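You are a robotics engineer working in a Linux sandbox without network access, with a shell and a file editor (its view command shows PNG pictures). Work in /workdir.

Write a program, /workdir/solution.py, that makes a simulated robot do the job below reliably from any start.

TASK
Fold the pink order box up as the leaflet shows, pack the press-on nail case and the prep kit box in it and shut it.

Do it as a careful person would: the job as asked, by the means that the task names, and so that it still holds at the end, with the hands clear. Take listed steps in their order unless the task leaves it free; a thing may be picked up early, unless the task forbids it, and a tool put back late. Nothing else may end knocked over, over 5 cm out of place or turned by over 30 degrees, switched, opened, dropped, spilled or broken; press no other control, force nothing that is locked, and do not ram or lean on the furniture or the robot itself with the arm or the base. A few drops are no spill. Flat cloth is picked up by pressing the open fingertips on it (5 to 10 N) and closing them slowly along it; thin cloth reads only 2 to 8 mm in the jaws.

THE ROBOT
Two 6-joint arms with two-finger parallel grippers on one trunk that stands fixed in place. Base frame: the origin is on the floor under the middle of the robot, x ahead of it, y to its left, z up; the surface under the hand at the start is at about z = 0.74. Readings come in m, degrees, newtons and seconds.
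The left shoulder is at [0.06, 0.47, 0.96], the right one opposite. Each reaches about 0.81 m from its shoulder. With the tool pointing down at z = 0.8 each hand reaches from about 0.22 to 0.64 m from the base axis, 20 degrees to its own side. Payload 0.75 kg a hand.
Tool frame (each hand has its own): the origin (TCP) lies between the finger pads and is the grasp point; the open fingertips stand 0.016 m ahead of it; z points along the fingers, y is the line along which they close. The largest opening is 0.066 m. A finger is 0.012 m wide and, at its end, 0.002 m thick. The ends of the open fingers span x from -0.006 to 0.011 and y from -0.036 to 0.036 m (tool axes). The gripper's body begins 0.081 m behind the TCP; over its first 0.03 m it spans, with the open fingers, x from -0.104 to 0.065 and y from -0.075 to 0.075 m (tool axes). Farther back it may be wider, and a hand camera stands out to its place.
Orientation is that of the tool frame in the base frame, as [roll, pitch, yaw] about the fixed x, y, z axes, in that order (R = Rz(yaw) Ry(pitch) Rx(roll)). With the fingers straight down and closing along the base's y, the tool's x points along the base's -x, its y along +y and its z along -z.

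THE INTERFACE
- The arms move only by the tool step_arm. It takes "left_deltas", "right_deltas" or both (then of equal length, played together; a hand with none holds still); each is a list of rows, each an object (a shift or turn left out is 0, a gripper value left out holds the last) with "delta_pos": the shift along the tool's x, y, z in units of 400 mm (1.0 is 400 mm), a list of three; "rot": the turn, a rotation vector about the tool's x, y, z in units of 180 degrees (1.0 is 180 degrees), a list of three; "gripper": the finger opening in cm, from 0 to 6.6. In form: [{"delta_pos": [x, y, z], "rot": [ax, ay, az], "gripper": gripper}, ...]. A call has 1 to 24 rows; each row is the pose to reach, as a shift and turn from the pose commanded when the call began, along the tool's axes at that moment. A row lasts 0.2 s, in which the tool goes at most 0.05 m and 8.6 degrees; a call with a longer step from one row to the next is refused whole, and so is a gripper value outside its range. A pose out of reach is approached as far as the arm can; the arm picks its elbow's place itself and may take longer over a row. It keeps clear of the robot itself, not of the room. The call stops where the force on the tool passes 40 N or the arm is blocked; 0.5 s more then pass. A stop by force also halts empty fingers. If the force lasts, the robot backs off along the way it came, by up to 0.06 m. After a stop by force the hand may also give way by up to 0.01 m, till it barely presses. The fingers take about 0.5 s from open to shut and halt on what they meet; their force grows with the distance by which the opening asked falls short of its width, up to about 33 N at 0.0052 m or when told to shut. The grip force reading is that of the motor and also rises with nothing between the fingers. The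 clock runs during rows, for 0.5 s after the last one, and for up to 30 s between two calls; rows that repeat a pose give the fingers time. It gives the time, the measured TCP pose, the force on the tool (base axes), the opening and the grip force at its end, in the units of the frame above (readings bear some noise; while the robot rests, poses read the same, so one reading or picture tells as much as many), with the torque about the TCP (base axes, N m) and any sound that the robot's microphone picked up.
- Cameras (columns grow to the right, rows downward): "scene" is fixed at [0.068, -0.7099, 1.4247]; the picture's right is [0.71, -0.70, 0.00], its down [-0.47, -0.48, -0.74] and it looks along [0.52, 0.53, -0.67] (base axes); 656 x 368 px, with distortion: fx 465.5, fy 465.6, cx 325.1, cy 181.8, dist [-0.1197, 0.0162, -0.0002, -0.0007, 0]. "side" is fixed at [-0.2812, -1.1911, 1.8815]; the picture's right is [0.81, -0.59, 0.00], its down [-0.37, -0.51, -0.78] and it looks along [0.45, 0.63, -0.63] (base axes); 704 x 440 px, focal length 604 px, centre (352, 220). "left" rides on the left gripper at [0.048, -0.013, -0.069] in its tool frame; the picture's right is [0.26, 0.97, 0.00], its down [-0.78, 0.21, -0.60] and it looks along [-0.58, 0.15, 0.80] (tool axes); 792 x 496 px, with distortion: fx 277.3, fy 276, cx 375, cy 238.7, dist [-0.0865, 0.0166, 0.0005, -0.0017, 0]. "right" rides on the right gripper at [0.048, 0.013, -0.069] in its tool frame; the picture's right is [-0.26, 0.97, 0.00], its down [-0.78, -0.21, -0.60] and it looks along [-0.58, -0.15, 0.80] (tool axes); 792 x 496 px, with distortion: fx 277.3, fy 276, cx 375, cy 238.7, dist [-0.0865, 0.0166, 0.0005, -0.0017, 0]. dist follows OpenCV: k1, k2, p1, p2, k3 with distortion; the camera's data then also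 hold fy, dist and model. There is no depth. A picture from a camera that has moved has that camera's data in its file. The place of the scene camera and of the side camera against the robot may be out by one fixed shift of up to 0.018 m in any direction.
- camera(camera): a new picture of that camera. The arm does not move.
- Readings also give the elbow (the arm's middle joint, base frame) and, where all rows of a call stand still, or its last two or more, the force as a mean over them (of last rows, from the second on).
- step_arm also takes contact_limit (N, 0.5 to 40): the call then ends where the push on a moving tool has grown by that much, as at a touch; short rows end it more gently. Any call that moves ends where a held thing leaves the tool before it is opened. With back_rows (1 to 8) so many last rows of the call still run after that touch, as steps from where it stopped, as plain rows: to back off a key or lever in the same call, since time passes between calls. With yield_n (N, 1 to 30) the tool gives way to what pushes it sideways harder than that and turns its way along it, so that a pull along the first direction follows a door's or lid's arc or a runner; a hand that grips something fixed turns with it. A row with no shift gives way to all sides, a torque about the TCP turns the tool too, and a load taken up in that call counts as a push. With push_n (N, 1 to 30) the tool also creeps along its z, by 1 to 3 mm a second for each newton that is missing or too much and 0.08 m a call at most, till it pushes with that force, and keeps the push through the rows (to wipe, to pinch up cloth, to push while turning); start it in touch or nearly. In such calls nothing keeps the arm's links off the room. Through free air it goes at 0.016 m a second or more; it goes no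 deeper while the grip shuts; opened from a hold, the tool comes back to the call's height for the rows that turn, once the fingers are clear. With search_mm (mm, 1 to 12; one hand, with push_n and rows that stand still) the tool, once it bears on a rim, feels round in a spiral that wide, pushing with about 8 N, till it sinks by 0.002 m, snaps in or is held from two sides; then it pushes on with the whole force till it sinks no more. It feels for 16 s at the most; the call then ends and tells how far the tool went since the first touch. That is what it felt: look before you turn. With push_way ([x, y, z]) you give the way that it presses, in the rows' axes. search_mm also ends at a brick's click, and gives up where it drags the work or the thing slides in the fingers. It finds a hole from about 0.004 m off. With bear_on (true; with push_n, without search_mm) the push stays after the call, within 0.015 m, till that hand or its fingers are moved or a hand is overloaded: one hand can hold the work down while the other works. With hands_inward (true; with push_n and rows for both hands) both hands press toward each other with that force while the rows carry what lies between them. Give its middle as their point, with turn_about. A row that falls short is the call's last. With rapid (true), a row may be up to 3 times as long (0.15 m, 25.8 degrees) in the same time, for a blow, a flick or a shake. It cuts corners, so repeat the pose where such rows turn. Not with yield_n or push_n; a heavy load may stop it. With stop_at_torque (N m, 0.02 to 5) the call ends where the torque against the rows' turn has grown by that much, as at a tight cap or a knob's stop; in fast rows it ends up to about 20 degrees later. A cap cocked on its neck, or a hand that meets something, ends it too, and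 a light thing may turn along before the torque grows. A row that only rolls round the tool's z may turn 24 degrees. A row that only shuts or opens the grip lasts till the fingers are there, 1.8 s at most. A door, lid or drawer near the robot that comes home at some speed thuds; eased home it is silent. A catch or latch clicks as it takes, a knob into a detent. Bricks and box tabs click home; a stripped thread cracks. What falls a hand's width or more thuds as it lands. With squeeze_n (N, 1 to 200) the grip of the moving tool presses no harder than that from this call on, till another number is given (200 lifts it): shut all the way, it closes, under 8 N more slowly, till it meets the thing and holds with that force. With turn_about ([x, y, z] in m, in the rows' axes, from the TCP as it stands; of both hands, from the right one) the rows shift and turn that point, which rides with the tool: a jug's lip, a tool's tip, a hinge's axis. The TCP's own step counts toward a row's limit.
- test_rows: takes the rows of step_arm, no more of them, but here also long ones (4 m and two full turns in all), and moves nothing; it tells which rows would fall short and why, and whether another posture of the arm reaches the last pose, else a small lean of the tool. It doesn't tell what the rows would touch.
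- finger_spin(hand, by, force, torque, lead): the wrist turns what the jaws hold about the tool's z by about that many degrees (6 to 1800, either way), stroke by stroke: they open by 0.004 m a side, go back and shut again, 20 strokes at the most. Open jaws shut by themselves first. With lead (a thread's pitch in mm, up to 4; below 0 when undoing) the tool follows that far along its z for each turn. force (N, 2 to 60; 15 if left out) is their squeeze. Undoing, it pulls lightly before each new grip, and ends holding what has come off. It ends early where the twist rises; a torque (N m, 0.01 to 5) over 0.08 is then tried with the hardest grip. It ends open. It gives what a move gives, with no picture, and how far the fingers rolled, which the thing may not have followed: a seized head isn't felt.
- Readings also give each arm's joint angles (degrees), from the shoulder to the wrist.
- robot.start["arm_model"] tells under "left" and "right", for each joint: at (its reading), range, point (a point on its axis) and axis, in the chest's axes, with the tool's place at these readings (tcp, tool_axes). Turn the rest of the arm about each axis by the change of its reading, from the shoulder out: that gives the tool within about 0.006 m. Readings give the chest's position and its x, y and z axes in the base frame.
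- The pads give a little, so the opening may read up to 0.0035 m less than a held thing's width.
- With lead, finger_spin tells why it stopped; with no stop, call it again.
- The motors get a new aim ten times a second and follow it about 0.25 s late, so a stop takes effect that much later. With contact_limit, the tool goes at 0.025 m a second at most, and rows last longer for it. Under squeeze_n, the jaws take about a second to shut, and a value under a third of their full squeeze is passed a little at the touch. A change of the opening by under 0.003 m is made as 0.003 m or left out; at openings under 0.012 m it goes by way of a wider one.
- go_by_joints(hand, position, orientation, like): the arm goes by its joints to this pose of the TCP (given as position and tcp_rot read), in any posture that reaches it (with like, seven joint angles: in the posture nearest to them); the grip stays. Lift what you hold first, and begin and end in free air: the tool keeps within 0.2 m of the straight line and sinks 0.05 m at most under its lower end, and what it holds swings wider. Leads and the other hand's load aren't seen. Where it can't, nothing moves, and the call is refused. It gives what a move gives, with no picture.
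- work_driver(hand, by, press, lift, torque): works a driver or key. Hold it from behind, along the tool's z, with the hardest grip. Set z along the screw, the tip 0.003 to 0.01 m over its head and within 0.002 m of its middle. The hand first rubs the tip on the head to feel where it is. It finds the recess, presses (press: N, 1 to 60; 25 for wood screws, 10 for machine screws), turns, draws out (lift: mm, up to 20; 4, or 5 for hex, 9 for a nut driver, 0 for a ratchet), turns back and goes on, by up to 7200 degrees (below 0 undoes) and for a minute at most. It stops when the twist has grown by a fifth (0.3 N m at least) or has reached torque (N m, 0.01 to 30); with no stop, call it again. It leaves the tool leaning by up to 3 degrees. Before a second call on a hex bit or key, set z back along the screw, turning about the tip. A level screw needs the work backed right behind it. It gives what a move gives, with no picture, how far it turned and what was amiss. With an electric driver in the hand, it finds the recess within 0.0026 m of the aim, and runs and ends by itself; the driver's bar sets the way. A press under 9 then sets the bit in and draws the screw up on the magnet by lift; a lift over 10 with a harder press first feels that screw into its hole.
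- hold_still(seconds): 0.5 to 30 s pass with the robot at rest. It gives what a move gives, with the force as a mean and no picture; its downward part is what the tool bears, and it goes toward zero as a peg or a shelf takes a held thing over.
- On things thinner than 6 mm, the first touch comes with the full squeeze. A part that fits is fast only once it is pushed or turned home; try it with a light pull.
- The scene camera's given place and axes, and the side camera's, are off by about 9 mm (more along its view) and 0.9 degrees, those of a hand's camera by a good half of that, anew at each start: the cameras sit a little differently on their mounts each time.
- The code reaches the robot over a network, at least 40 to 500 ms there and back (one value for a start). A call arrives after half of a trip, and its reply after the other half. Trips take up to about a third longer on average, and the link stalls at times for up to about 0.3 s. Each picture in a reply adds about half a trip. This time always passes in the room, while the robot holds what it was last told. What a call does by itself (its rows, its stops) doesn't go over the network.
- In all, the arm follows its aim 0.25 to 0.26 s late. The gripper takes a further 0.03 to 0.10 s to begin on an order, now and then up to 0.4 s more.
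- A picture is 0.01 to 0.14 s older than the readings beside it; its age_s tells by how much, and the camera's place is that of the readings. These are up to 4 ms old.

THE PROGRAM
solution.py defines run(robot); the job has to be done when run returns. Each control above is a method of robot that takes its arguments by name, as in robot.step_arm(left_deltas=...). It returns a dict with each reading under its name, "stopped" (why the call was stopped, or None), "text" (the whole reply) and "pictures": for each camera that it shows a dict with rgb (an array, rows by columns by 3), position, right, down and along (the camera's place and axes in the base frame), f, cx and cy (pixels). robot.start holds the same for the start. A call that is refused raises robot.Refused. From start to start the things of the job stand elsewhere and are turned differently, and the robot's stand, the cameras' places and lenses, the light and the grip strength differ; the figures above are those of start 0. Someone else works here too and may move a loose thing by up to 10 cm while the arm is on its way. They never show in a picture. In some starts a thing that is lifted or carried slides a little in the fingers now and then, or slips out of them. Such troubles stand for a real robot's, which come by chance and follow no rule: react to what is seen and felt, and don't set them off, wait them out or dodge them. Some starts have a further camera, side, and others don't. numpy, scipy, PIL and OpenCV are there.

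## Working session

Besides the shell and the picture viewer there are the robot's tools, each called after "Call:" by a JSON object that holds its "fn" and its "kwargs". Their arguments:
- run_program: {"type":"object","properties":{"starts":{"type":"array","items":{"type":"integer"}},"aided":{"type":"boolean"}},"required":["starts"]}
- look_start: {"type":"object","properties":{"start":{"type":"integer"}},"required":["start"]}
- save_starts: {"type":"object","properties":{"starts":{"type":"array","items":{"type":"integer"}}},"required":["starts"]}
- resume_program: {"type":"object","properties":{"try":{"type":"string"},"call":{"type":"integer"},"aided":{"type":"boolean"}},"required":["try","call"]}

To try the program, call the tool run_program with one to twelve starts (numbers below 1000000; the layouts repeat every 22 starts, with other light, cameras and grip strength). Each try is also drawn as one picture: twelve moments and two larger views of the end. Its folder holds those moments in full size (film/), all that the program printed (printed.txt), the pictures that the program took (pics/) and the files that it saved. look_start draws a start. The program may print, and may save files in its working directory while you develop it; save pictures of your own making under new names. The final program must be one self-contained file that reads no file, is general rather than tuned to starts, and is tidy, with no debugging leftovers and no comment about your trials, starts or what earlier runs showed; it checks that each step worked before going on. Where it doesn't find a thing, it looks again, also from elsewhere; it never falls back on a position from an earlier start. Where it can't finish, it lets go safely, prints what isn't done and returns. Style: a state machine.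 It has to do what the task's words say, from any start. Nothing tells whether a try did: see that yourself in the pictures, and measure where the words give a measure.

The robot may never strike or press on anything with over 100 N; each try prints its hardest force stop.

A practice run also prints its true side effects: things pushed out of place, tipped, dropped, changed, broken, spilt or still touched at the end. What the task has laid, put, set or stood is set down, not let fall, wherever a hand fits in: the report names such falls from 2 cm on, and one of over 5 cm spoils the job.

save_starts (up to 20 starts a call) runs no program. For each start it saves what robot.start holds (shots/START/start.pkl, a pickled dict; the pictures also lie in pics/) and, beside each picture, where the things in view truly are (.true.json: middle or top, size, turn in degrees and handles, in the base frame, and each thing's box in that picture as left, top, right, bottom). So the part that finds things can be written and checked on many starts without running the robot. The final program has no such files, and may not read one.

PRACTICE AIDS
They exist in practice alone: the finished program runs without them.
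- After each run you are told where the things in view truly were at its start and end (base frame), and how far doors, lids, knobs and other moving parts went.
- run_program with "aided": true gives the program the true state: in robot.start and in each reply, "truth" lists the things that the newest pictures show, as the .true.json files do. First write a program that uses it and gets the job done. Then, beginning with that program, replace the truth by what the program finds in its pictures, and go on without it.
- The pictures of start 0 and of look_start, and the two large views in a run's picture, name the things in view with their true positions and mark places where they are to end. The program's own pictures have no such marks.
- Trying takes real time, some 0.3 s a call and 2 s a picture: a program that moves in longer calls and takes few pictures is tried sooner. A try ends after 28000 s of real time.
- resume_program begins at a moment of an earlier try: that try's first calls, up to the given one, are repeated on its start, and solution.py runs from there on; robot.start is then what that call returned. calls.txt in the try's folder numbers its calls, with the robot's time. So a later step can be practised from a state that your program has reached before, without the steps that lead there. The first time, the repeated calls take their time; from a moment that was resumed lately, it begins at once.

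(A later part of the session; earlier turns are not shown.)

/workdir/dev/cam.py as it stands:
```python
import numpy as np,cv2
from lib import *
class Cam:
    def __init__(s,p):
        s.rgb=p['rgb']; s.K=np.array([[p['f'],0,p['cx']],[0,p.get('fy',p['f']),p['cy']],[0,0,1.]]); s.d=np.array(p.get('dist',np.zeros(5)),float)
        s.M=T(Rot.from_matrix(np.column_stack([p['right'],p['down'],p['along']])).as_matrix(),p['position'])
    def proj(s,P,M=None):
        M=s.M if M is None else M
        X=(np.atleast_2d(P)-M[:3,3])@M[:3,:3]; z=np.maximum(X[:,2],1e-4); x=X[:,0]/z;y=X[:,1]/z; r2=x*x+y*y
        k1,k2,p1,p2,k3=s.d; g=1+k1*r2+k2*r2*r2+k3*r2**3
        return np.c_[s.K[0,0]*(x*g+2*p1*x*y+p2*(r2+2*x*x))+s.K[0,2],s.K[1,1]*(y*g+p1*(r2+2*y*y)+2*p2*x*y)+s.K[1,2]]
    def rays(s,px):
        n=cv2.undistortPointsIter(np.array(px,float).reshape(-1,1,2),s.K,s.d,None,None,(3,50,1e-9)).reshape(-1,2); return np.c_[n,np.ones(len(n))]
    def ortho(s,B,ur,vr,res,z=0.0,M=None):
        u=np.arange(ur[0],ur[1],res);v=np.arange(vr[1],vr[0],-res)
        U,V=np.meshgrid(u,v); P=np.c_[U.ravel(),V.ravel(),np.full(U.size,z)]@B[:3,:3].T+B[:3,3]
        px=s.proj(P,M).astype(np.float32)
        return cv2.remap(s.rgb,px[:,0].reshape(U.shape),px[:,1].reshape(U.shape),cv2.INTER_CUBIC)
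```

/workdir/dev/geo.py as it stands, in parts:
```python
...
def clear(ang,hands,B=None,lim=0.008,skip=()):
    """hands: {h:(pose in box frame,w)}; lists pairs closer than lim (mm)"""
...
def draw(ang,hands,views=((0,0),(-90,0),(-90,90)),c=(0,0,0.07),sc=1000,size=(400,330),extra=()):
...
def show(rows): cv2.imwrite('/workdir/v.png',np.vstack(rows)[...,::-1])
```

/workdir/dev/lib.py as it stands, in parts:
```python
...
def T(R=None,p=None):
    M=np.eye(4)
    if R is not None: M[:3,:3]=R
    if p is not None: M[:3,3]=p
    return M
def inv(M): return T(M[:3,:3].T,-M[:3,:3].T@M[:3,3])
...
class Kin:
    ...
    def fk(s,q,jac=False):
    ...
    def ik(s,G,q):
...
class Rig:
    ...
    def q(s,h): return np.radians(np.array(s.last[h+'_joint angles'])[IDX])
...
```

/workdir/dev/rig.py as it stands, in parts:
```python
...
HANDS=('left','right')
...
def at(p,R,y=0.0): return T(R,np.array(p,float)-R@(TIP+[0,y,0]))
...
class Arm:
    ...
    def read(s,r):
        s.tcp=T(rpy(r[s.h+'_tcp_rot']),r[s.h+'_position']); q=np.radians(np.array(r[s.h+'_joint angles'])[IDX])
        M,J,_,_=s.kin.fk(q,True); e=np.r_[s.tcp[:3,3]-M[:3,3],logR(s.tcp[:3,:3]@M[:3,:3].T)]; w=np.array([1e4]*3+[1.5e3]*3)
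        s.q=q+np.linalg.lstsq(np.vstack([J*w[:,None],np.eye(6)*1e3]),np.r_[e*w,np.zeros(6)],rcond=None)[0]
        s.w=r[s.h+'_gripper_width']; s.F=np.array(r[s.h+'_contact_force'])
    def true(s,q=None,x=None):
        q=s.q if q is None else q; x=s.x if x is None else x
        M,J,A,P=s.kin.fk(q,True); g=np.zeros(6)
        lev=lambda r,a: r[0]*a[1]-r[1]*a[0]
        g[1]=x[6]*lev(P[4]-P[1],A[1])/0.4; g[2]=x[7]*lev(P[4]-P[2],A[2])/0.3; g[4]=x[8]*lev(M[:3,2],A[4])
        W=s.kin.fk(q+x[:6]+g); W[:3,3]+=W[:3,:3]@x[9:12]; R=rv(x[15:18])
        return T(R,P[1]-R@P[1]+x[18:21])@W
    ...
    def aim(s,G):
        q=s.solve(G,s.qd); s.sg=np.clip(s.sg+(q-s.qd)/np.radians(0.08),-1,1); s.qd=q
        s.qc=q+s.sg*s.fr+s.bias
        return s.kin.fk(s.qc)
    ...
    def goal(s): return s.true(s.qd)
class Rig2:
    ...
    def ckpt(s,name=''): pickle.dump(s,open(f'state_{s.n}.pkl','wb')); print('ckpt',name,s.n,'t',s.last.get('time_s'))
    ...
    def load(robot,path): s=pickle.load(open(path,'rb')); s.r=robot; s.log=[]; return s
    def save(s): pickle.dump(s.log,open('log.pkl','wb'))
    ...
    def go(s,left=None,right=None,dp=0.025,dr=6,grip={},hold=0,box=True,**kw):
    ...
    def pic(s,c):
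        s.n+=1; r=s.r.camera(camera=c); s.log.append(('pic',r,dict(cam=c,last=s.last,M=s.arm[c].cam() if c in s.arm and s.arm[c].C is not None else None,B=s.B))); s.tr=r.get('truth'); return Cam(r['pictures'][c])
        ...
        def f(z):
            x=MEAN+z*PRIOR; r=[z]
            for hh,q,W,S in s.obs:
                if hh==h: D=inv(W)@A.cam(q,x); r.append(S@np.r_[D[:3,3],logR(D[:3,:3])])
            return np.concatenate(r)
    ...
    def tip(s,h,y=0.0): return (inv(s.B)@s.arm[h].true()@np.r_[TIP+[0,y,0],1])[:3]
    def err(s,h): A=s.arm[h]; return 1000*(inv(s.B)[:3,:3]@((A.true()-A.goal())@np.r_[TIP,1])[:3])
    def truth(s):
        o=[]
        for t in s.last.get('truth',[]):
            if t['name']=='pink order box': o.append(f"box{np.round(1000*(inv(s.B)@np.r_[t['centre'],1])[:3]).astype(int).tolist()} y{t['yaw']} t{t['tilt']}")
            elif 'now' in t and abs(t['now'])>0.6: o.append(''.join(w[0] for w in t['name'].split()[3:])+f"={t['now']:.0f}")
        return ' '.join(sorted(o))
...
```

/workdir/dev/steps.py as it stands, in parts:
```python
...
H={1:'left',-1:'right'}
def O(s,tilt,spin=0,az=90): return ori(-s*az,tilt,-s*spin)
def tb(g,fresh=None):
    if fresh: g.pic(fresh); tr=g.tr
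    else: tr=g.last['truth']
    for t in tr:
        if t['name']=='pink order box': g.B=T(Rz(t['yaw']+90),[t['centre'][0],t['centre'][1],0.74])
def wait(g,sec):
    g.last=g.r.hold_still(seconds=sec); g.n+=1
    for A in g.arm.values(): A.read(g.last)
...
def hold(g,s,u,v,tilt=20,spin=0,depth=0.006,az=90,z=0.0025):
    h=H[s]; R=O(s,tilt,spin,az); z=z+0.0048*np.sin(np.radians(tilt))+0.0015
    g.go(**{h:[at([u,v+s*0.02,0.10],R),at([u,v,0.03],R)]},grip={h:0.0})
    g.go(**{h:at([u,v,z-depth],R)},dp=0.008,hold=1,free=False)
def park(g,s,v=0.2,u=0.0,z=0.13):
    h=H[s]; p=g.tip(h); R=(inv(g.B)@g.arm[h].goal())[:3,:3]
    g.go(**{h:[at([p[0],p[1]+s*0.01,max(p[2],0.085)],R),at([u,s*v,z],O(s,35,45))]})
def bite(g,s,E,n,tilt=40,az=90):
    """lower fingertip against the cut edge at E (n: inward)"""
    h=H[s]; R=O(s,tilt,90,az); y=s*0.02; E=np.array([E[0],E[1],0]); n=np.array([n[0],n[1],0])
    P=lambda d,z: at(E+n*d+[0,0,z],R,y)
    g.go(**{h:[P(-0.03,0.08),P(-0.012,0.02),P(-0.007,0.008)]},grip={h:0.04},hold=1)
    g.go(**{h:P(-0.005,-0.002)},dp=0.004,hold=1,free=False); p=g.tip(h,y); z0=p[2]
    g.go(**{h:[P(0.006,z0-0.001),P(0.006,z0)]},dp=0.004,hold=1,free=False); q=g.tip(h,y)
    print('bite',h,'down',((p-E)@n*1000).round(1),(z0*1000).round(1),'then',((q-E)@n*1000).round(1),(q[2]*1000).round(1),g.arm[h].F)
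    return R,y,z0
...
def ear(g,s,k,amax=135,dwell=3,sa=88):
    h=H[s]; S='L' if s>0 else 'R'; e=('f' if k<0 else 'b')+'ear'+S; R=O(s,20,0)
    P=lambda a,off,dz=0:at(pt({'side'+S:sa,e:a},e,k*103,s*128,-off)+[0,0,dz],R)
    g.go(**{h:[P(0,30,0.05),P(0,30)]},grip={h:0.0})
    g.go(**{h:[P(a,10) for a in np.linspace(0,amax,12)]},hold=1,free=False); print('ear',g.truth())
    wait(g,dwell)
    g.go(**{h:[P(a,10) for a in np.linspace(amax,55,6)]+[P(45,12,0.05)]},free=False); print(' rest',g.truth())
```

Call:
{"fn": "resume_program", "kwargs": {"try": "runs/006_start16", "call": 21, "aided": true}}

```text
start 16: the program ran to its end; ended at 199 s after 88 calls; force stops 0; side effects: none; picture: runs/014_start16/film.png
truly, at the start (base frame, m): pink order box middle [0.321, -0.055, 0.741], turned -88.0 degrees; press-on nail case middle [0.287, 0.24, 0.754], turned -87.0 degrees; pink order box inside top [0.323, -0.055, 0.743], turned -88.0 degrees; prep kit box middle [0.361, 0.24, 0.754], turned -95.0 degrees; pink order box back wall middle [0.416, -0.052, 0.741], turned to -0.0 degrees (shut 90.0, open 0.0); pink order box right side middle [0.325, -0.17, 0.741], turned to -0.0 degrees (shut 90.0, open 0.0); pink order box right back ear middle [0.417, -0.167, 0.741], turned to 0.0 degrees (shut 90.0, open 0.0); pink order box front wall middle [0.226, -0.058, 0.741], turned to -0.0 degrees (shut 90.0, open 0.0); pink order box right front ear middle [0.232, -0.173, 0.741], turned to -0.0 degrees (shut 90.0, open 0.0); pink order box left side middle [0.317, 0.06, 0.741], turned to -0.0 degrees (shut 90.0, open 0.0); pink order box wall top middle [0.194, -0.059, 0.741], turned to -0.0 degrees (shut 90.0, open 0.0); pink order box left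 back ear middle [0.41, 0.063, 0.741], turned to 0.0 degrees (shut 90.0, open 0.0); pink order box lid middle [0.506, -0.049, 0.741], turned to -0.0 degrees (shut 90.0, open 0.0); pink order box inner wall middle [0.162, -0.06, 0.741], turned to -0.0 degrees (shut 90.0, open 0.0); pink order box left front ear middle [0.225, 0.057, 0.741], turned to -0.0 degrees (shut 90.0, open 0.0); pink order box right lid wing middle [0.512, -0.152, 0.741], turned to 0.0 degrees (shut 90.0, open 0.0)
truly, at the end (base frame, m): pink order box middle [0.325, -0.053, 0.742], turned -89.0 degrees; press-on nail case middle [0.287, 0.24, 0.754], turned -87.0 degrees; pink order box inside top [0.327, -0.053, 0.743], turned -89.0 degrees; prep kit box middle [0.361, 0.24, 0.754], turned -95.0 degrees; order board middle [0.325, 0.24, 0.743], turned -90.0 degrees; pink order box right side middle [0.327, -0.168, 0.742], turned to 0.7 degrees (shut 90.0, open 0.0); pink order box left side middle [0.323, 0.063, 0.742], turned to 0.0 degrees (shut 90.0, open 0.0); pink order box right back ear middle [0.419, -0.166, 0.742], turned to 0.0 degrees (shut 90.0, open 0.0); pink order box right front ear middle [0.234, -0.169, 0.742], turned to 0.0 degrees (shut 90.0, open 0.0); pink order box left back ear middle [0.416, 0.064, 0.742], turned to 0.0 degrees (shut 90.0, open 0.0); pink order box left front ear middle [0.231, 0.061, 0.742], turned to 0.0 degrees (shut 90.0, open 0.0); pink order box right lid wing middle [0.515, -0.153, 0.742], turned to 0.0 degrees (shut 90.0, open 0.0); pink order box left lid wing middle [0.512, 0.053, 0.742], turned to 0.0 degrees (shut 90.0, open 0.0); pink order box back wall middle [0.42, -0.051, 0.742], turned to 0.0 degrees (shut 90.0, open 0.0); pink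 order box front wall middle [0.23, -0.054, 0.742], turned to 0.0 degrees (shut 90.0, open 0.0); pink order box wall top middle [0.198, -0.055, 0.742], turned to -0.0 degrees (shut 90.0, open 0.0)
truly, parts that move: pink order box back wall turns from 90 (shut) to 0 (open) degrees: -0 at the start, -0 to -0 on the way, 0 at the end; pink order box right side turns from 90 (shut) to 0 (open) degrees: -0 at the start, -0 to 10.5 on the way, 0.7 at the end; pink order box right back ear turns from 90 (shut) to 0 (open) degrees: 0 at the start, 0 to 0 on the way, 0 at the end; pink order box front wall turns from 90 (shut) to 0 (open) degrees: -0 at the start, -0 to -0 on the way, 0 at the end; pink order box right front ear turns from 90 (shut) to 0 (open) degrees: -0 at the start, -0 to -0 on the way, 0 at the end; pink order box left side turns from 90 (shut) to 0 (open) degrees: -0 at the start, -0 to 8.1 on the way, 0 at the end; pink order box wall top turns from 90 (shut) to 0 (open) degrees: -0 at the start, -0 to -0 on the way, -0 at the end; pink order box left back ear turns from 90 (shut) to 0 (open) degrees: 0 at the start, 0 to 0 on the way, 0 at the end
r 0.004 10 0 1.7 [ 1.3 -4.2 -0. ] [-11.1   7.5] [ 0.3 -0.7  1.7] box[0, 0, 1] y-88.0 t0
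r 0.007 10 0 1.5 [ 1.6 -6.9  0.1] [-13.6   8.2] [ 1.  -8.3 -4.5] box[0, -1, 1] y-88.0 t0 rs=10
r 0.007 10 -0.001 1.5 [ 1.4 -6.1  1.1] [-13.2   7.9] [-1.6 -7.  -5.7] box[0, 1, 1] y-89.0 t0 rs=9
r 0.01 10 -0.001 1.9 [ 1.5 -9.   0.6] [-19.   13.5] [  0.6 -10.   -5.4] box[0, 0, 1] y-89.0 t0 rs=10
r 0.004 20 0 2.1 [ 0.7 -3.4  2.5] [-10.5   0.9] [ 0.6 -4.4 -1.7] box[0, 0, 1] y-89.0 t0 rs=10
r 0.007 20 0 2.0 [ 1.4 -6.8  0.3] [-16.3  10. ] [ 1.3 -7.9 -4.7] box[0, 0, 1] y-89.0 t0 rs=10
r 0.007 20 -0.001 2.0 [ 1.3 -6.6  1.2] [-14.9  14.2] [ 1.1 -7.9 -5.8] box[0, 0, 1] y-89.0 t0 rs=9
r 0.005 15 -0.002 1.9 [ 0.7 -8.4  2. ] [-18.5  19.1] [-1.2 -1.8 -1.5] box[0, 0, 1] y-89.0 t0 rs=1
l 0.004 10 0 1.9 [ 1.1  3.5 -0.3] [10.7  4.5] [ 0.9  5.5 -6.9] box[0, 0, 1] y-89.0 t0 ls=7 rs=1
l 0.007 10 0 1.9 [ 1.6  6.3 -0.2] [15.5  5.9] [ 1.8  7.8 -7.3] box[0, 0, 1] y-89.0 t0 ls=8 rs=1
l 0.007 10 -0.001 1.6 [1.3 6.4 1.1] [15.2  8.8] [-0.6  4.9 -2.8] box[0, 1, 1] y-89.0 t0 rs=1
l 0.01 10 -0.001 1.8 [2.4 8.1 0.9] [16.8 10.3] [ 2.5 10.3 -8.9] box[0, 0, 1] y-89.0 t0 ls=6 rs=1
l 0.004 20 0 2.1 [ 1.3  3.4 -0.1] [12.   8.1] [-0.9  2.1 -0.9] box[0, 0, 1] y-89.0 t0 rs=1
l 0.007 20 0 2.1 [ 1.8  5.7 -0. ] [16.  10.7] [ 1.9  7.6 -6.9] box[0, 0, 1] y-89.0 t0 ls=8 rs=1
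l 0.007 20 -0.001 2.1 [2.  5.4 1. ] [20.8 14.5] [ 2.1  7.  -6.8] box[0, 0, 1] y-89.0 t0 ls=7 rs=1
l 0.005 15 -0.002 1.9 [1.3 3.8 1.7] [15.4 10.6] [ 1.6  5.5 -4.4] box[1, 0, 1] y-89.0 t0 ls=3 rs=1
```

```bash
cd /workdir; cat > dev/dry.py <<'E'
"""dry run of solution.run: perfect tracking, reports clearances"""
import sys; sys.path.insert(0,'/workdir/dev'); sys.path.insert(0,'/workdir')
import rig,geo,steps,builtins,traceback
from rig import *
worst={}; snaps=[]
def rows(s,paths,grip={},free=True,**kw):
    n=max(len(p) for p in paths.values()); tag=[f.name+str(f.lineno) for f in traceback.extract_stack() if f.filename.endswith(('steps.py','solution.py'))]; tag='/'.join(tag)
    for h,w in grip.items(): s.arm[h].w=w
    for i in range(n):
        for h,p in paths.items():
            A=s.arm[h]
            try: A.aim(p[min(i,len(p)-1)]); A.q=A.qd.copy()
            except ValueError as e: worst.setdefault(tag,{})['IK',h]=-1
        if i%2==0 or i==n-1:
            hs={h:(inv(s.B)@A.true(),A.w) for h,A in s.arm.items()}
            for k,v in geo.clear(s.ang,hs,s.B,lim=0.005,skip=getattr(s,'skip',())).items():
                if k[0][1]=='f' and k[1] in('table','base'): continue
                d=worst.setdefault(tag,{}); d[k]=min(d.get(k,99),v)
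    snaps.append((tag,dict(s.ang),hs)); return True
Rig2.rows=rows; Rig2.pic=lambda s,c:None; Rig2.ckpt=lambda s,n='':None; Rig2.save=lambda s:None; steps.tb=lambda *a:None; steps.wait=lambda *a:None
_p=print; builtins.print=lambda *a,**k:None
import solution; solution.run(None); builtins.print=_p
for t,d in worst.items(): print(t,' '.join(f'{a}:{b}={v:.0f}' for (a,b),v in d.items()))
if len(sys.argv)>1: geo.show([geo.draw(a,h) for t,a,h in snaps if any(t.endswith(x) for x in sys.argv[1:])][:4])
E
python3 - <<'E'
import re
s=open('/workdir/dev/steps.py').read()
a=s.index('def bite'); b=s.index('def ear')
s=s[:a]+'''def shift(g,h,d): return T(None,d)@inv(g.B)@g.arm[h].goal()
def bite(g,s,E,n,tilt=15,az=90):
    """lower fingertip against the cut edge at E (n: inward)"""
    h=H[s]; o=H[-s]; R=O(s,tilt,90,az); y=s*0.015; E=np.array([E[0],E[1],0]); n=np.array([n[0],n[1],0])
    P=lambda d,z: at(E+n*d+[0,0,z],R,y)
    g.go(**{h:[P(-0.03,0.08),P(-0.012,0.02),P(-0.005,0.008)]},grip={h:0.03},hold=1)
    g.go(**{h:P(-0.003,-0.002)},dp=0.004,hold=1,free=False); p=g.tip(h,y); z0=max(p[2],0.001)
    g.go(**{h:P(0.005,z0),o:shift(g,o,-n*0.008)},dp=0.004,hold=1,free=False); q=g.tip(h,y); d=(q-E)@n
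    print('bite',h,'down',((p-E)@n*1000).round(1),round(z0*1000,1),'then',(d*1000).round(1),(q[2]*1000).round(1),g.truth())
    return R,y,z0
def side(g,s,amax=138,dwell=20):
    h=H[s]; S='side'+('L' if s>0 else 'R'); g.skip=(S,'fear'+S[-1],'bear'+S[-1]); R,y,z0=bite(g,s,(0,s*0.144),(0,-s))
    def arc(a,r,t): a=np.radians(a); return at([0,s*(0.0865+r*np.cos(a)),z0+r*np.sin(a)],O(s,t,90),y)
    g.go(**{h:[arc(*k) for k in((6,.0515,15),(12,.0515,15),(18,.0515,15),(25,.0515,17),(32,.0515,20),(40,.0515,23),(48,.051,26),(55,.049,29),(62,.046,32))]},hold=1,free=False); print('lift',g.truth())
    g.go(**{h:[arc(a,0.045,t) for a,t in zip(np.linspace(70,amax,8),np.linspace(35,45,8))]},hold=1,free=False); print('over',g.truth())
    wait(g,dwell)
    g.go(**{h:[arc(a,0.045,45) for a in np.linspace(amax,55,6)]+[arc(45,0.09,45)]},hold=1,free=False); print('rest',g.truth()); g.ang[S]=88; g.skip=()
'''+s[b:]
s=s.replace("R=O(s,20,0)\n","R=O(s,20,0); g.skip=(e,)\n").replace("print(' rest',g.truth())","print(' rest',g.truth()); g.ang[e]=80; g.skip=()")
open('/workdir/dev/steps.py','w').write(s)
E
cat > solution.py <<'E'
import sys; sys.path.insert(0,'/workdir/dev')
from steps import *
def run(robot):
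    g=Rig2.load(robot,'/workdir/runs/006_start16/state_21.pkl'); g.ang={}
    try:
        hold(g,1,0,0.035,30); side(g,-1); park(g,1); tb(g)
        hold(g,-1,0,-0.035,22); side(g,1); tb(g); g.pic('side'); g.ckpt('sides')
        ear(g,1,-1); ear(g,1,1); park(g,1); g.pic('side')
    finally: g.save()
E
time python3 dev/dry.py
```

```text
run7/hold18 rf+:sideR=4 rf-:sideR=4
run7/side33/bite27 rf+:sideR=4 rf-:sideR=4
run7/side33/bite28 rf+:sideR=4 rf-:sideR=4
run8/ear43 ldummy:rdummy=-10
run8/ear45 ldummy:rdummy=-10
real	0m10.679s
user	0m10.036s
sys	0m0.624s
```

```bash
cd /workdir; sed -i 's/R=O(s,20,0); g.skip=(e,)/R=O(s,20,40*k); g.skip=(e,)/' dev/steps.py; cat > solution.py <<'E'
import sys; sys.path.insert(0,'/workdir/dev')
from steps import *
def run(robot):
    g=Rig2.load(robot,'/workdir/runs/006_start16/state_21.pkl'); g.ang={}
    try:
        hold(g,1,0,0.035,30); side(g,-1); park(g,1); tb(g)
        hold(g,-1,0,-0.028,22); side(g,1); tb(g); g.pic('side'); g.ckpt('sides')
        ear(g,1,-1); ear(g,1,1); park(g,1); g.pic('side')
    finally: g.save()
E
python3 dev/dry.py
```

```text
run7/side33/bite29 rcam:sideR=3
run7/side35 rcam:sideR=3
run7/side36 rcam:sideR=3
run7/side38 rcam:sideR=3
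run8/ear42 rcam:sideR=3
run8/ear43 rcam:sideR=3 lrail:rdummy=-23
run8/ear45 rcam:sideR=3 lrail:rdummy=-23
run8/park21 rcam:sideR=3
```

Call:
{"fn": "resume_program", "kwargs": {"try": "runs/006_start16", "call": 21, "aided": true}}

```text
start 16: the program ran to its end; ended at 161 s after 30 calls; force stops 0; side effects: order box is still touched; picture: runs/015_start16/film.png
truly, at the start (base frame, m): pink order box middle [0.321, -0.055, 0.741], turned -88.0 degrees; press-on nail case middle [0.287, 0.24, 0.754], turned -87.0 degrees; pink order box inside top [0.323, -0.055, 0.743], turned -88.0 degrees; prep kit box middle [0.361, 0.24, 0.754], turned -95.0 degrees; pink order box back wall middle [0.416, -0.052, 0.741], turned to -0.0 degrees (shut 90.0, open 0.0); pink order box right side middle [0.325, -0.17, 0.741], turned to -0.0 degrees (shut 90.0, open 0.0); pink order box right back ear middle [0.417, -0.167, 0.741], turned to 0.0 degrees (shut 90.0, open 0.0); pink order box front wall middle [0.226, -0.058, 0.741], turned to -0.0 degrees (shut 90.0, open 0.0); pink order box right front ear middle [0.232, -0.173, 0.741], turned to -0.0 degrees (shut 90.0, open 0.0); pink order box left side middle [0.317, 0.06, 0.741], turned to -0.0 degrees (shut 90.0, open 0.0); pink order box wall top middle [0.194, -0.059, 0.741], turned to -0.0 degrees (shut 90.0, open 0.0); pink order box left back ear middle [0.41, 0.063, 0.741], turned to 0.0 degrees (shut 90.0, open 0.0); pink order box lid middle [0.506, -0.049, 0.741], turned to -0.0 degrees (shut 90.0, open 0.0); pink order box inner wall middle [0.162, -0.06, 0.741], turned to -0.0 degrees (shut 90.0, open 0.0); pink order box left front ear middle [0.225, 0.057, 0.741], turned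 to -0.0 degrees (shut 90.0, open 0.0); pink order box right lid wing middle [0.512, -0.152, 0.741], turned to 0.0 degrees (shut 90.0, open 0.0)
truly, at the end (base frame, m): pink order box middle [0.32, -0.056, 0.741], turned -88.0 degrees; press-on nail case middle [0.287, 0.24, 0.754], turned -87.0 degrees; pink order box inside top [0.322, -0.056, 0.743], turned -88.0 degrees; prep kit box middle [0.361, 0.24, 0.754], turned -95.0 degrees; pink order box right side middle [0.324, -0.172, 0.742], turned to 0.0 degrees (shut 90.0, open 0.0); pink order box back wall middle [0.415, -0.053, 0.741], turned to 0.0 degrees (shut 90.0, open 0.0); pink order box front wall middle [0.225, -0.06, 0.742], turned to 0.0 degrees (shut 90.0, open 0.0); pink order box right back ear middle [0.417, -0.168, 0.742], turned to 0.1 degrees (shut 90.0, open 0.0); pink order box wall top middle [0.193, -0.061, 0.742], turned to -0.0 degrees (shut 90.0, open 0.0); pink order box right front ear middle [0.232, -0.175, 0.742], turned to 0.1 degrees (shut 90.0, open 0.0); pink order box left side middle [0.316, 0.059, 0.742], turned to 1.9 degrees (shut 90.0, open 0.0); pink order box inner wall middle [0.162, -0.062, 0.742], turned to -0.0 degrees (shut 90.0, open 0.0); pink order box left back ear middle [0.409, 0.062, 0.742], turned to 0.0 degrees (shut 90.0, open 0.0); pink order box left front ear middle [0.223, 0.055, 0.742], turned to 0.0 degrees (shut 90.0, open 0.0); pink order box lid middle [0.505, -0.05, 0.741], turned to -0.0 degrees (shut 90.0, open 0.0); order board middle [0.325, 0.24, 0.743], turned -90.0 degrees
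truly, parts that move: pink order box back wall turns from 90 (shut) to 0 (open) degrees: -0 at the start, -0 to -0 on the way, 0 at the end; pink order box right side turns from 90 (shut) to 0 (open) degrees: -0 at the start, -0 to -0 on the way, 0 at the end; pink order box right back ear turns from 90 (shut) to 0 (open) degrees: 0 at the start, 0 to 0.1 on the way, 0.1 at the end; pink order box front wall turns from 90 (shut) to 0 (open) degrees: -0 at the start, -0 to -0 on the way, 0 at the end; pink order box right front ear turns from 90 (shut) to 0 (open) degrees: -0 at the start, -0 to 0.1 on the way, 0.1 at the end; pink order box left side turns from 90 (shut) to 0 (open) degrees: -0 at the start, -0 to 1.9 on the way, 1.9 at the end; pink order box wall top turns from 90 (shut) to 0 (open) degrees: -0 at the start, -0 to -0 on the way, -0 at the end; pink order box left back ear turns from 90 (shut) to 0 (open) degrees: 0 at the start, 0 to 0 on the way, 0 at the end
bite right down -1.6 4.5 then 5.9 8.0 box[4, -8, 1] y-88.0 t0
lift box[4, -8, 1] y-88.0 t0
over box[4, -8, 1] y-88.0 t0
rest box[4, -8, 1] y-88.0 t0
bite left down -1.6 2.0 then -0.4 2.0 box[0, 2, 1] y-88.0 t0
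lift box[0, 0, 1] y-88.0 t0 ls=2
over box[0, 0, 1] y-88.0 t0 ls=2
rest box[0, 1, 1] y-88.0 t0 ls=2
ckpt sides 41 t 127.5
ear box[3, -2, 1] y-88.0 t0 ls=2
 rest box[3, -2, 1] y-88.0 t0 ls=2
ear box[-5, 4, 1] y-88.0 t0 ls=2
 rest box[-5, 4, 1] y-88.0 t0 ls=2
```

```bash
cd /workdir; cat > solution.py <<'E'
import sys; sys.path.insert(0,'/workdir/dev')
from steps import *
def ang(g,n): return [t['now'] for t in g.last['truth'] if t['name'].endswith(n)][0]
def run(robot):
    g=Rig2.load(robot,'/workdir/runs/006_start16/state_21.pkl')
    try:
        for s in (-1,1):
          h=H[s]; y=s*0.015; hold(g,-s,0,-s*0.035,30,depth=0.008); nm=h+' side'
          for pre,tilt,fast in ((0.006,15,0),(0.009,15,1),(0.009,28,1),(0.006,28,1),(0.012,20,1)):
            tb(g); R=O(s,tilt,90)
            P=lambda d,z: at([0,s*(0.144-d),z],R,y)
            g.go(**{h:[P(-0.02,0.03),P(-0.007,0.008)]},grip={h:0.03},hold=1)
            g.go(**{h:P(-0.004,-0.002)},dp=0.004,hold=1,free=False); z0=g.tip(h,y)[2]
            g.go(**{h:P(pre,z0+0.001)},dp=0.004,hold=1,free=False); o=[f'{1000*g.tip(h,y)[1]:.1f}']
            def arc(a): a=np.radians(a); r=0.0575-pre; return at([0,s*(0.0865+r*np.cos(a)),z0+r*np.sin(a)],R,y)
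            for A in ([(6,12,18,24)] if fast else [(6,),(12,),(18,),(24,)]):
                g.go(**{h:[arc(a) for a in A]},hold=1,free=False); e=g.err(h); o.append(f"{ang(g,nm):.0f}({e[1]:.0f},{e[2]:.0f})")
            g.go(**{h:P(-0.02,0.035)}); print(h[0],pre,tilt,round(z0*1000,1),*o,g.truth())
            if ang(g,nm)>1:
                g.go(**{h:[P(0.012,0.03),P(0.012,0.0)]},free=False); wait(g,3); g.go(**{h:P(0.012,0.03)},free=False); print('    flat',ang(g,nm))
          park(g,1); park(g,-1)
    finally: g.save()
E
```

```text
(no output)
```

Call:
{"fn": "resume_program", "kwargs": {"try": "runs/006_start16", "call": 21, "aided": true}}

```text
start 16: the program ran to its end; ended at 184 s after 76 calls; force stops 0; side effects: none; picture: runs/016_start16/film.png
truly, at the start (base frame, m): pink order box middle [0.321, -0.055, 0.741], turned -88.0 degrees; press-on nail case middle [0.287, 0.24, 0.754], turned -87.0 degrees; pink order box inside top [0.323, -0.055, 0.743], turned -88.0 degrees; prep kit box middle [0.361, 0.24, 0.754], turned -95.0 degrees; pink order box back wall middle [0.416, -0.052, 0.741], turned to -0.0 degrees (shut 90.0, open 0.0); pink order box right side middle [0.325, -0.17, 0.741], turned to -0.0 degrees (shut 90.0, open 0.0); pink order box right back ear middle [0.417, -0.167, 0.741], turned to 0.0 degrees (shut 90.0, open 0.0); pink order box front wall middle [0.226, -0.058, 0.741], turned to -0.0 degrees (shut 90.0, open 0.0); pink order box right front ear middle [0.232, -0.173, 0.741], turned to -0.0 degrees (shut 90.0, open 0.0); pink order box left side middle [0.317, 0.06, 0.741], turned to -0.0 degrees (shut 90.0, open 0.0); pink order box wall top middle [0.194, -0.059, 0.741], turned to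 -0.0 degrees (shut 90.0, open 0.0); pink order box left back ear middle [0.41, 0.063, 0.741], turned to 0.0 degrees (shut 90.0, open 0.0); pink order box lid middle [0.506, -0.049, 0.741], turned to -0.0 degrees (shut 90.0, open 0.0); pink order box inner wall middle [0.162, -0.06, 0.741], turned to -0.0 degrees (shut 90.0, open 0.0); pink order box left front ear middle [0.225, 0.057, 0.741], turned to -0.0 degrees (shut 90.0, open 0.0); pink order box right lid wing middle [0.512, -0.152, 0.741], turned to 0.0 degrees (shut 90.0, open 0.0)
truly, at the end (base frame, m): pink order box middle [0.327, -0.051, 0.742], turned -88.0 degrees; press-on nail case middle [0.287, 0.24, 0.754], turned -87.0 degrees; pink order box inside top [0.329, -0.051, 0.743], turned -88.0 degrees; prep kit box middle [0.361, 0.24, 0.754], turned -95.0 degrees; order board middle [0.325, 0.24, 0.743], turned -90.0 degrees; pink order box right side middle [0.332, -0.166, 0.744], turned to 4.9 degrees (shut 90.0, open 0.0); pink order box left side middle [0.322, 0.064, 0.742], turned to 0.1 degrees (shut 90.0, open 0.0); pink order box right back ear middle [0.425, -0.161, 0.744], turned to 0.1 degrees (shut 90.0, open 0.0); pink order box right front ear middle [0.24, -0.169, 0.744], turned to 0.1 degrees (shut 90.0, open 0.0); pink order box left back ear middle [0.415, 0.068, 0.742], turned to 0.0 degrees (shut 90.0, open 0.0); pink order box left front ear middle [0.23, 0.06, 0.742], turned to 0.0 degrees (shut 90.0, open 0.0); pink order box left lid wing middle [0.511, 0.061, 0.742], turned to 0.1 degrees (shut 90.0, open 0.0); pink order box right lid wing middle [0.52, -0.145, 0.742], turned to 0.0 degrees (shut 90.0, open 0.0); pink order box back wall middle [0.423, -0.046, 0.742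], turned to 0.0 degrees (shut 90.0, open 0.0); pink order box front wall middle [0.232, -0.055, 0.742], turned to 0.0 degrees (shut 90.0, open 0.0); pink order box wall top middle [0.2, -0.056, 0.742], turned to -0.0 degrees (shut 90.0, open 0.0)
truly, parts that move: pink order box back wall turns from 90 (shut) to 0 (open) degrees: -0 at the start, -0 to -0 on the way, 0 at the end; pink order box right side turns from 90 (shut) to 0 (open) degrees: -0 at the start, -0 to 22.8 on the way, 4.9 at the end; pink order box right back ear turns from 90 (shut) to 0 (open) degrees: 0 at the start, 0 to 0.1 on the way, 0.1 at the end; pink order box front wall turns from 90 (shut) to 0 (open) degrees: -0 at the start, -0 to -0 on the way, 0 at the end; pink order box right front ear turns from 90 (shut) to 0 (open) degrees: -0 at the start, -0 to 0.1 on the way, 0.1 at the end; pink order box left side turns from 90 (shut) to 0 (open) degrees: -0 at the start, -0 to 11.9 on the way, 0.1 at the end; pink order box wall top turns from 90 (shut) to 0 (open) degrees: -0 at the start, -0 to -0 on the way, -0 at the end; pink order box left back ear turns from 90 (shut) to 0 (open) degrees: 0 at the start, 0 to 0 on the way, 0 at the end
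r 0.006 15 1.8 -143.1 4(-5,-1) 8(-6,-2) 0(1,2) 0(1,1) box[1, 0, 1] y-88.0 t0
r 0.009 15 1.9 -143.0 17(-10,-4) box[0, 0, 1] y-88.0 t0 rs=2
    flat 2.3
r 0.009 28 2.1 -140.7 21(-6,-2) box[1, 3, 1] y-87.0 t0 rs=5
    flat 4.3
r 0.006 28 2.3 -142.7 23(-5,-2) box[0, 0, 1] y-87.0 t0 rs=6
    flat 4.9
r 0.012 20 1.8 -141.4 21(-10,-3) box[0, 1, 1] y-87.0 t0 rs=6
    flat 4.9
l 0.006 15 2.0 143.6 1(6,-5) 3(7,-8) 8(8,-9) 11(9,-11) box[0, 1, 1] y-87.0 t0 rs=5
l 0.009 15 1.9 142.9 12(11,-9) box[1, 0, 1] y-87.0 t0 rs=5
l 0.009 28 2.4 142.9 11(11,-9) box[0, 0, 1] y-88.0 t0 rs=5
l 0.006 28 2.4 143.3 0(1,-1) box[0, 0, 1] y-88.0 t0 rs=5
l 0.012 20 2.3 142.8 8(14,-11) box[0, 0, 1] y-88.0 t0 rs=5
```

```bash
cd /workdir; cat > dev/an4.py <<'E'
import sys; sys.path.insert(0,'/workdir/dev')
from rig import *
np.set_printoptions(precision=2)
g=pickle.load(open('runs/006_start16/state_21.pkl','rb'))
for h in HANDS:
    A=g.arm[h]; X=[];Y=[]
    for run in ('011','012','013','014','015','016'):
        for k,r,inf in pickle.load(open(f'runs/{run}_start16/log.pkl','rb')):
            if k!='move' or r['stopped']: continue
            qd,sg,q,cmd=inf[h]; qc,e=A.kin.ik(cmd,q); M,J,_,_=A.kin.fk(q,True)
            tau=-J.T@np.r_[r[h+'_contact_force'],r[h+'_ft_torque']]; X.append(qc-q);Y.append(tau)
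    X=np.array(X);Y=np.array(Y); print(h,len(X))
    for j in range(6):
        k,res,_,_=np.linalg.lstsq(np.c_[X[:,j],np.ones(len(X))],Y[:,j],rcond=None); print(j,'kp,b',k,'rms',np.sqrt(res/len(X)),'lag range',np.degrees(np.percentile(X[:,j],[2,50,98])))
E
python3 dev/an4.py
```

```text
left 272
0 kp,b [105.92  -0.02] rms [0.64] lag range [-0.56  0.11  1.03]
1 kp,b [62.04  0.88] rms [1.78] lag range [-2.17  0.97  3.63]
2 kp,b [116.37  -1.  ] rms [1.63] lag range [-1.08  0.05  2.25]
3 kp,b [0.56 0.1 ] rms [0.33] lag range [-1.02  0.26  2.27]
4 kp,b [-2.03 -0.8 ] rms [1.27] lag range [-5.63 -0.34  0.47]
5 kp,b [ 0. -0.] rms [0.05] lag range [-2.84 -0.23  1.12]
right 272
0 kp,b [104.03   0.08] rms [0.65] lag range [-0.57  0.03  1.11]
1 kp,b [113.87   0.53] rms [1.15] lag range [-1.77  1.46  2.07]
2 kp,b [125.98  -0.31] rms [1.38] lag range [-1.31 -0.28  0.66]
3 kp,b [21.   0.3] rms [0.35] lag range [-1.12 -0.37  0.48]
4 kp,b [114.83  -0.18] rms [0.87] lag range [-1.04 -0.38  0.41]
5 kp,b [ 6.4  -0.04] rms [0.09] lag range [-0.74  0.14  1.13]
```

```bash
cd /workdir; cat > dev/an4.py <<'E'
import sys; sys.path.insert(0,'/workdir/dev')
from rig import *
np.set_printoptions(precision=2)
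g=pickle.load(open('runs/006_start16/state_21.pkl','rb'))
for h in HANDS:
    A=g.arm[h]
    for run in ('014','016'):
        X=[];Y=[];Z=[]
        for k,r,inf in pickle.load(open(f'runs/{run}_start16/log.pkl','rb')):
            if k!='move' or r['stopped']: continue
            qd,sg,q,cmd=inf[h]; qc,e=A.kin.ik(cmd,q); M,J,_,_=A.kin.fk(q,True)
            tau=-J.T@np.r_[r[h+'_contact_force'],r[h+'_ft_torque']]; X.append(qc-q);Y.append(tau);Z.append((qd-q,sg,r['text']))
        X=np.array(X);Y=np.array(Y); dX=np.diff(X,axis=0);dY=np.diff(Y,axis=0)
        print(h,run,'kp',(dX*dY).sum(0)/(dX*dX).sum(0),'corr',(dX*dY).sum(0)/np.sqrt((dX*dX).sum(0)*(dY*dY).sum(0)))
    if h=='left':
        for i in range(len(X)-36,len(X)-22): print(np.degrees(X[i]),Y[i],np.degrees(Z[i][0]),Z[i][1].round())
print(Z[-10][2][:300])
E
python3 dev/an4.py
```

```text
left 014 kp [ 95.9   67.37 250.17  -0.49  36.68  -1.28] corr [ 0.65  0.65  0.94 -0.01  0.13 -0.17]
left 016 kp [ 83.    85.57 253.64   1.3  145.98  -0.81] corr [ 0.72  0.73  0.93  0.02  0.67 -0.16]
[ 0.19  0.99  0.32  1.07 -0.42 -1.2 ] [ 0.31  3.73  0.04 -0.08 -0.77 -0.08] [ 0.06  0.43  0.79  0.13 -0.02 -0.49] [ 1.  1. -1.  1. -1. -1.]
[ 0.16  0.99  0.31  1.06 -0.41 -1.22] [ 0.31  4.94  0.13 -0.04 -0.94 -0.02] [ 0.04  0.43  0.78  0.13 -0.01 -0.51] [ 1.  1. -1.  1. -1. -1.]
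[-0.45 -1.15  0.33 -0.14  0.49  0.38] [ 0.02 -0.23  2.12 -0.34  1.04  0.05] [-0.27  0.45 -0.28 -1.07  0.19  0.23] [-1. -1.  1.  1.  1.  1.]
[-0.33 -1.07  0.19 -0.2   0.49  0.36] [ 0.55 -0.79  1.87 -0.14  1.31  0.08] [-0.15  0.53 -0.42 -1.14  0.19  0.21] [-1. -1.  1.  1.  1.  1.]
[-0.32 -1.08  0.21 -0.2   0.49  0.36] [ 0.57 -0.65  1.91 -0.13  1.3   0.09] [-0.14  0.52 -0.4  -1.14  0.19  0.21] [-1. -1.  1.  1.  1.  1.]
[-0.32 -1.08  0.21 -0.2   0.49  0.36] [ 0.56 -0.52  1.86 -0.13  1.25  0.1 ] [-0.14  0.52 -0.4  -1.14  0.19  0.21] [-1. -1.  1.  1.  1.  1.]
[ 0.28  0.74 -0.46  0.12 -0.71  0.03] [-0.64 -0.4  -2.6   0.   -1.64  0.01] [ 0.13  0.19  0.    0.04 -0.31 -0.3 ] [ 1.  1. -1.  1. -1.  1.]
[ 0.18  1.36 -0.67  0.54 -1.06 -0.75] [-0.47  2.54 -4.2   0.16 -3.29  0.  ] [-0.07  0.65 -0.21  0.46 -0.41 -0.04] [ 1.  1. -1.  1. -1. -1.]
[ 0.54  0.81 -0.73  0.52 -0.36  0.06] [ 1.42 -0.01 -4.53  0.62 -2.51 -0.02] [ 0.29  0.1  -0.27  0.67 -0.81 -0.04] [ 1.  1. -1. -1.  1.  1.]
[ 0.56 -1.75 -0.48  0.46 -0.38  0.16] [ 1.47 -3.8  -4.39  0.61 -1.47 -0.02] [ 0.31 -0.51 -0.02  0.61 -0.83  0.06] [ 1. -1. -1. -1.  1.  1.]
[ 0.62 -2.13 -0.53  0.32 -0.13  0.37] [ 1.55 -3.65 -3.78  0.62 -1.12 -0.01] [ 0.37 -0.9  -0.06  0.47 -0.58  0.27] [ 1. -1. -1. -1.  1.  1.]
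[ 0.74 -2.13 -0.74  0.21 -0.04  0.44] [ 2.07 -3.72 -3.44  0.75 -0.84 -0.  ] [ 0.49 -0.89 -0.27  0.36 -0.49  0.35] [ 1. -1. -1. -1.  1.  1.]
[ 0.84 -2.29 -0.8   0.11 -0.08  0.63] [ 1.84 -4.37 -4.22  0.77 -1.16  0.  ] [ 0.6  -1.05 -0.34  0.26 -0.53  0.54] [ 1. -1. -1. -1.  1.  1.]
[-0.3  -1.48  0.49  0.18 -0.09 -0.34] [ 0.29 -0.01  2.5  -0.07  1.33 -0.  ] [ 0.1  -0.24  0.1   0.1   0.56  0.37] [-1. -1.  1.  1. -1. -1.]
right 014 kp [ 84.74  78.1  265.13  39.37 129.88   2.15] corr [0.74 0.72 0.91 0.51 0.64 0.26]
right 016 kp [ 91.47  90.45 231.51  40.07 146.35   1.07] corr [0.77 0.85 0.91 0.6  0.86 0.14]
time_s: 165.6
left_position: [0.3225, 0.0834, 0.7602]
left_tcp_rot: [-153.4, -0.1, 177.7]
left_contact_force: [-8.6, 16.9, 9.5]
left_ft_torque: [0.23, -0.14, 0.15]
left_gripper_width: 0.0315
left_grasp_force: 3.2
left_joint angles: [48.1, 33.7, 0.0, 108.7, 47.1, 25.4, 4.8]
left_elbow: [0.204, 0.309,
```

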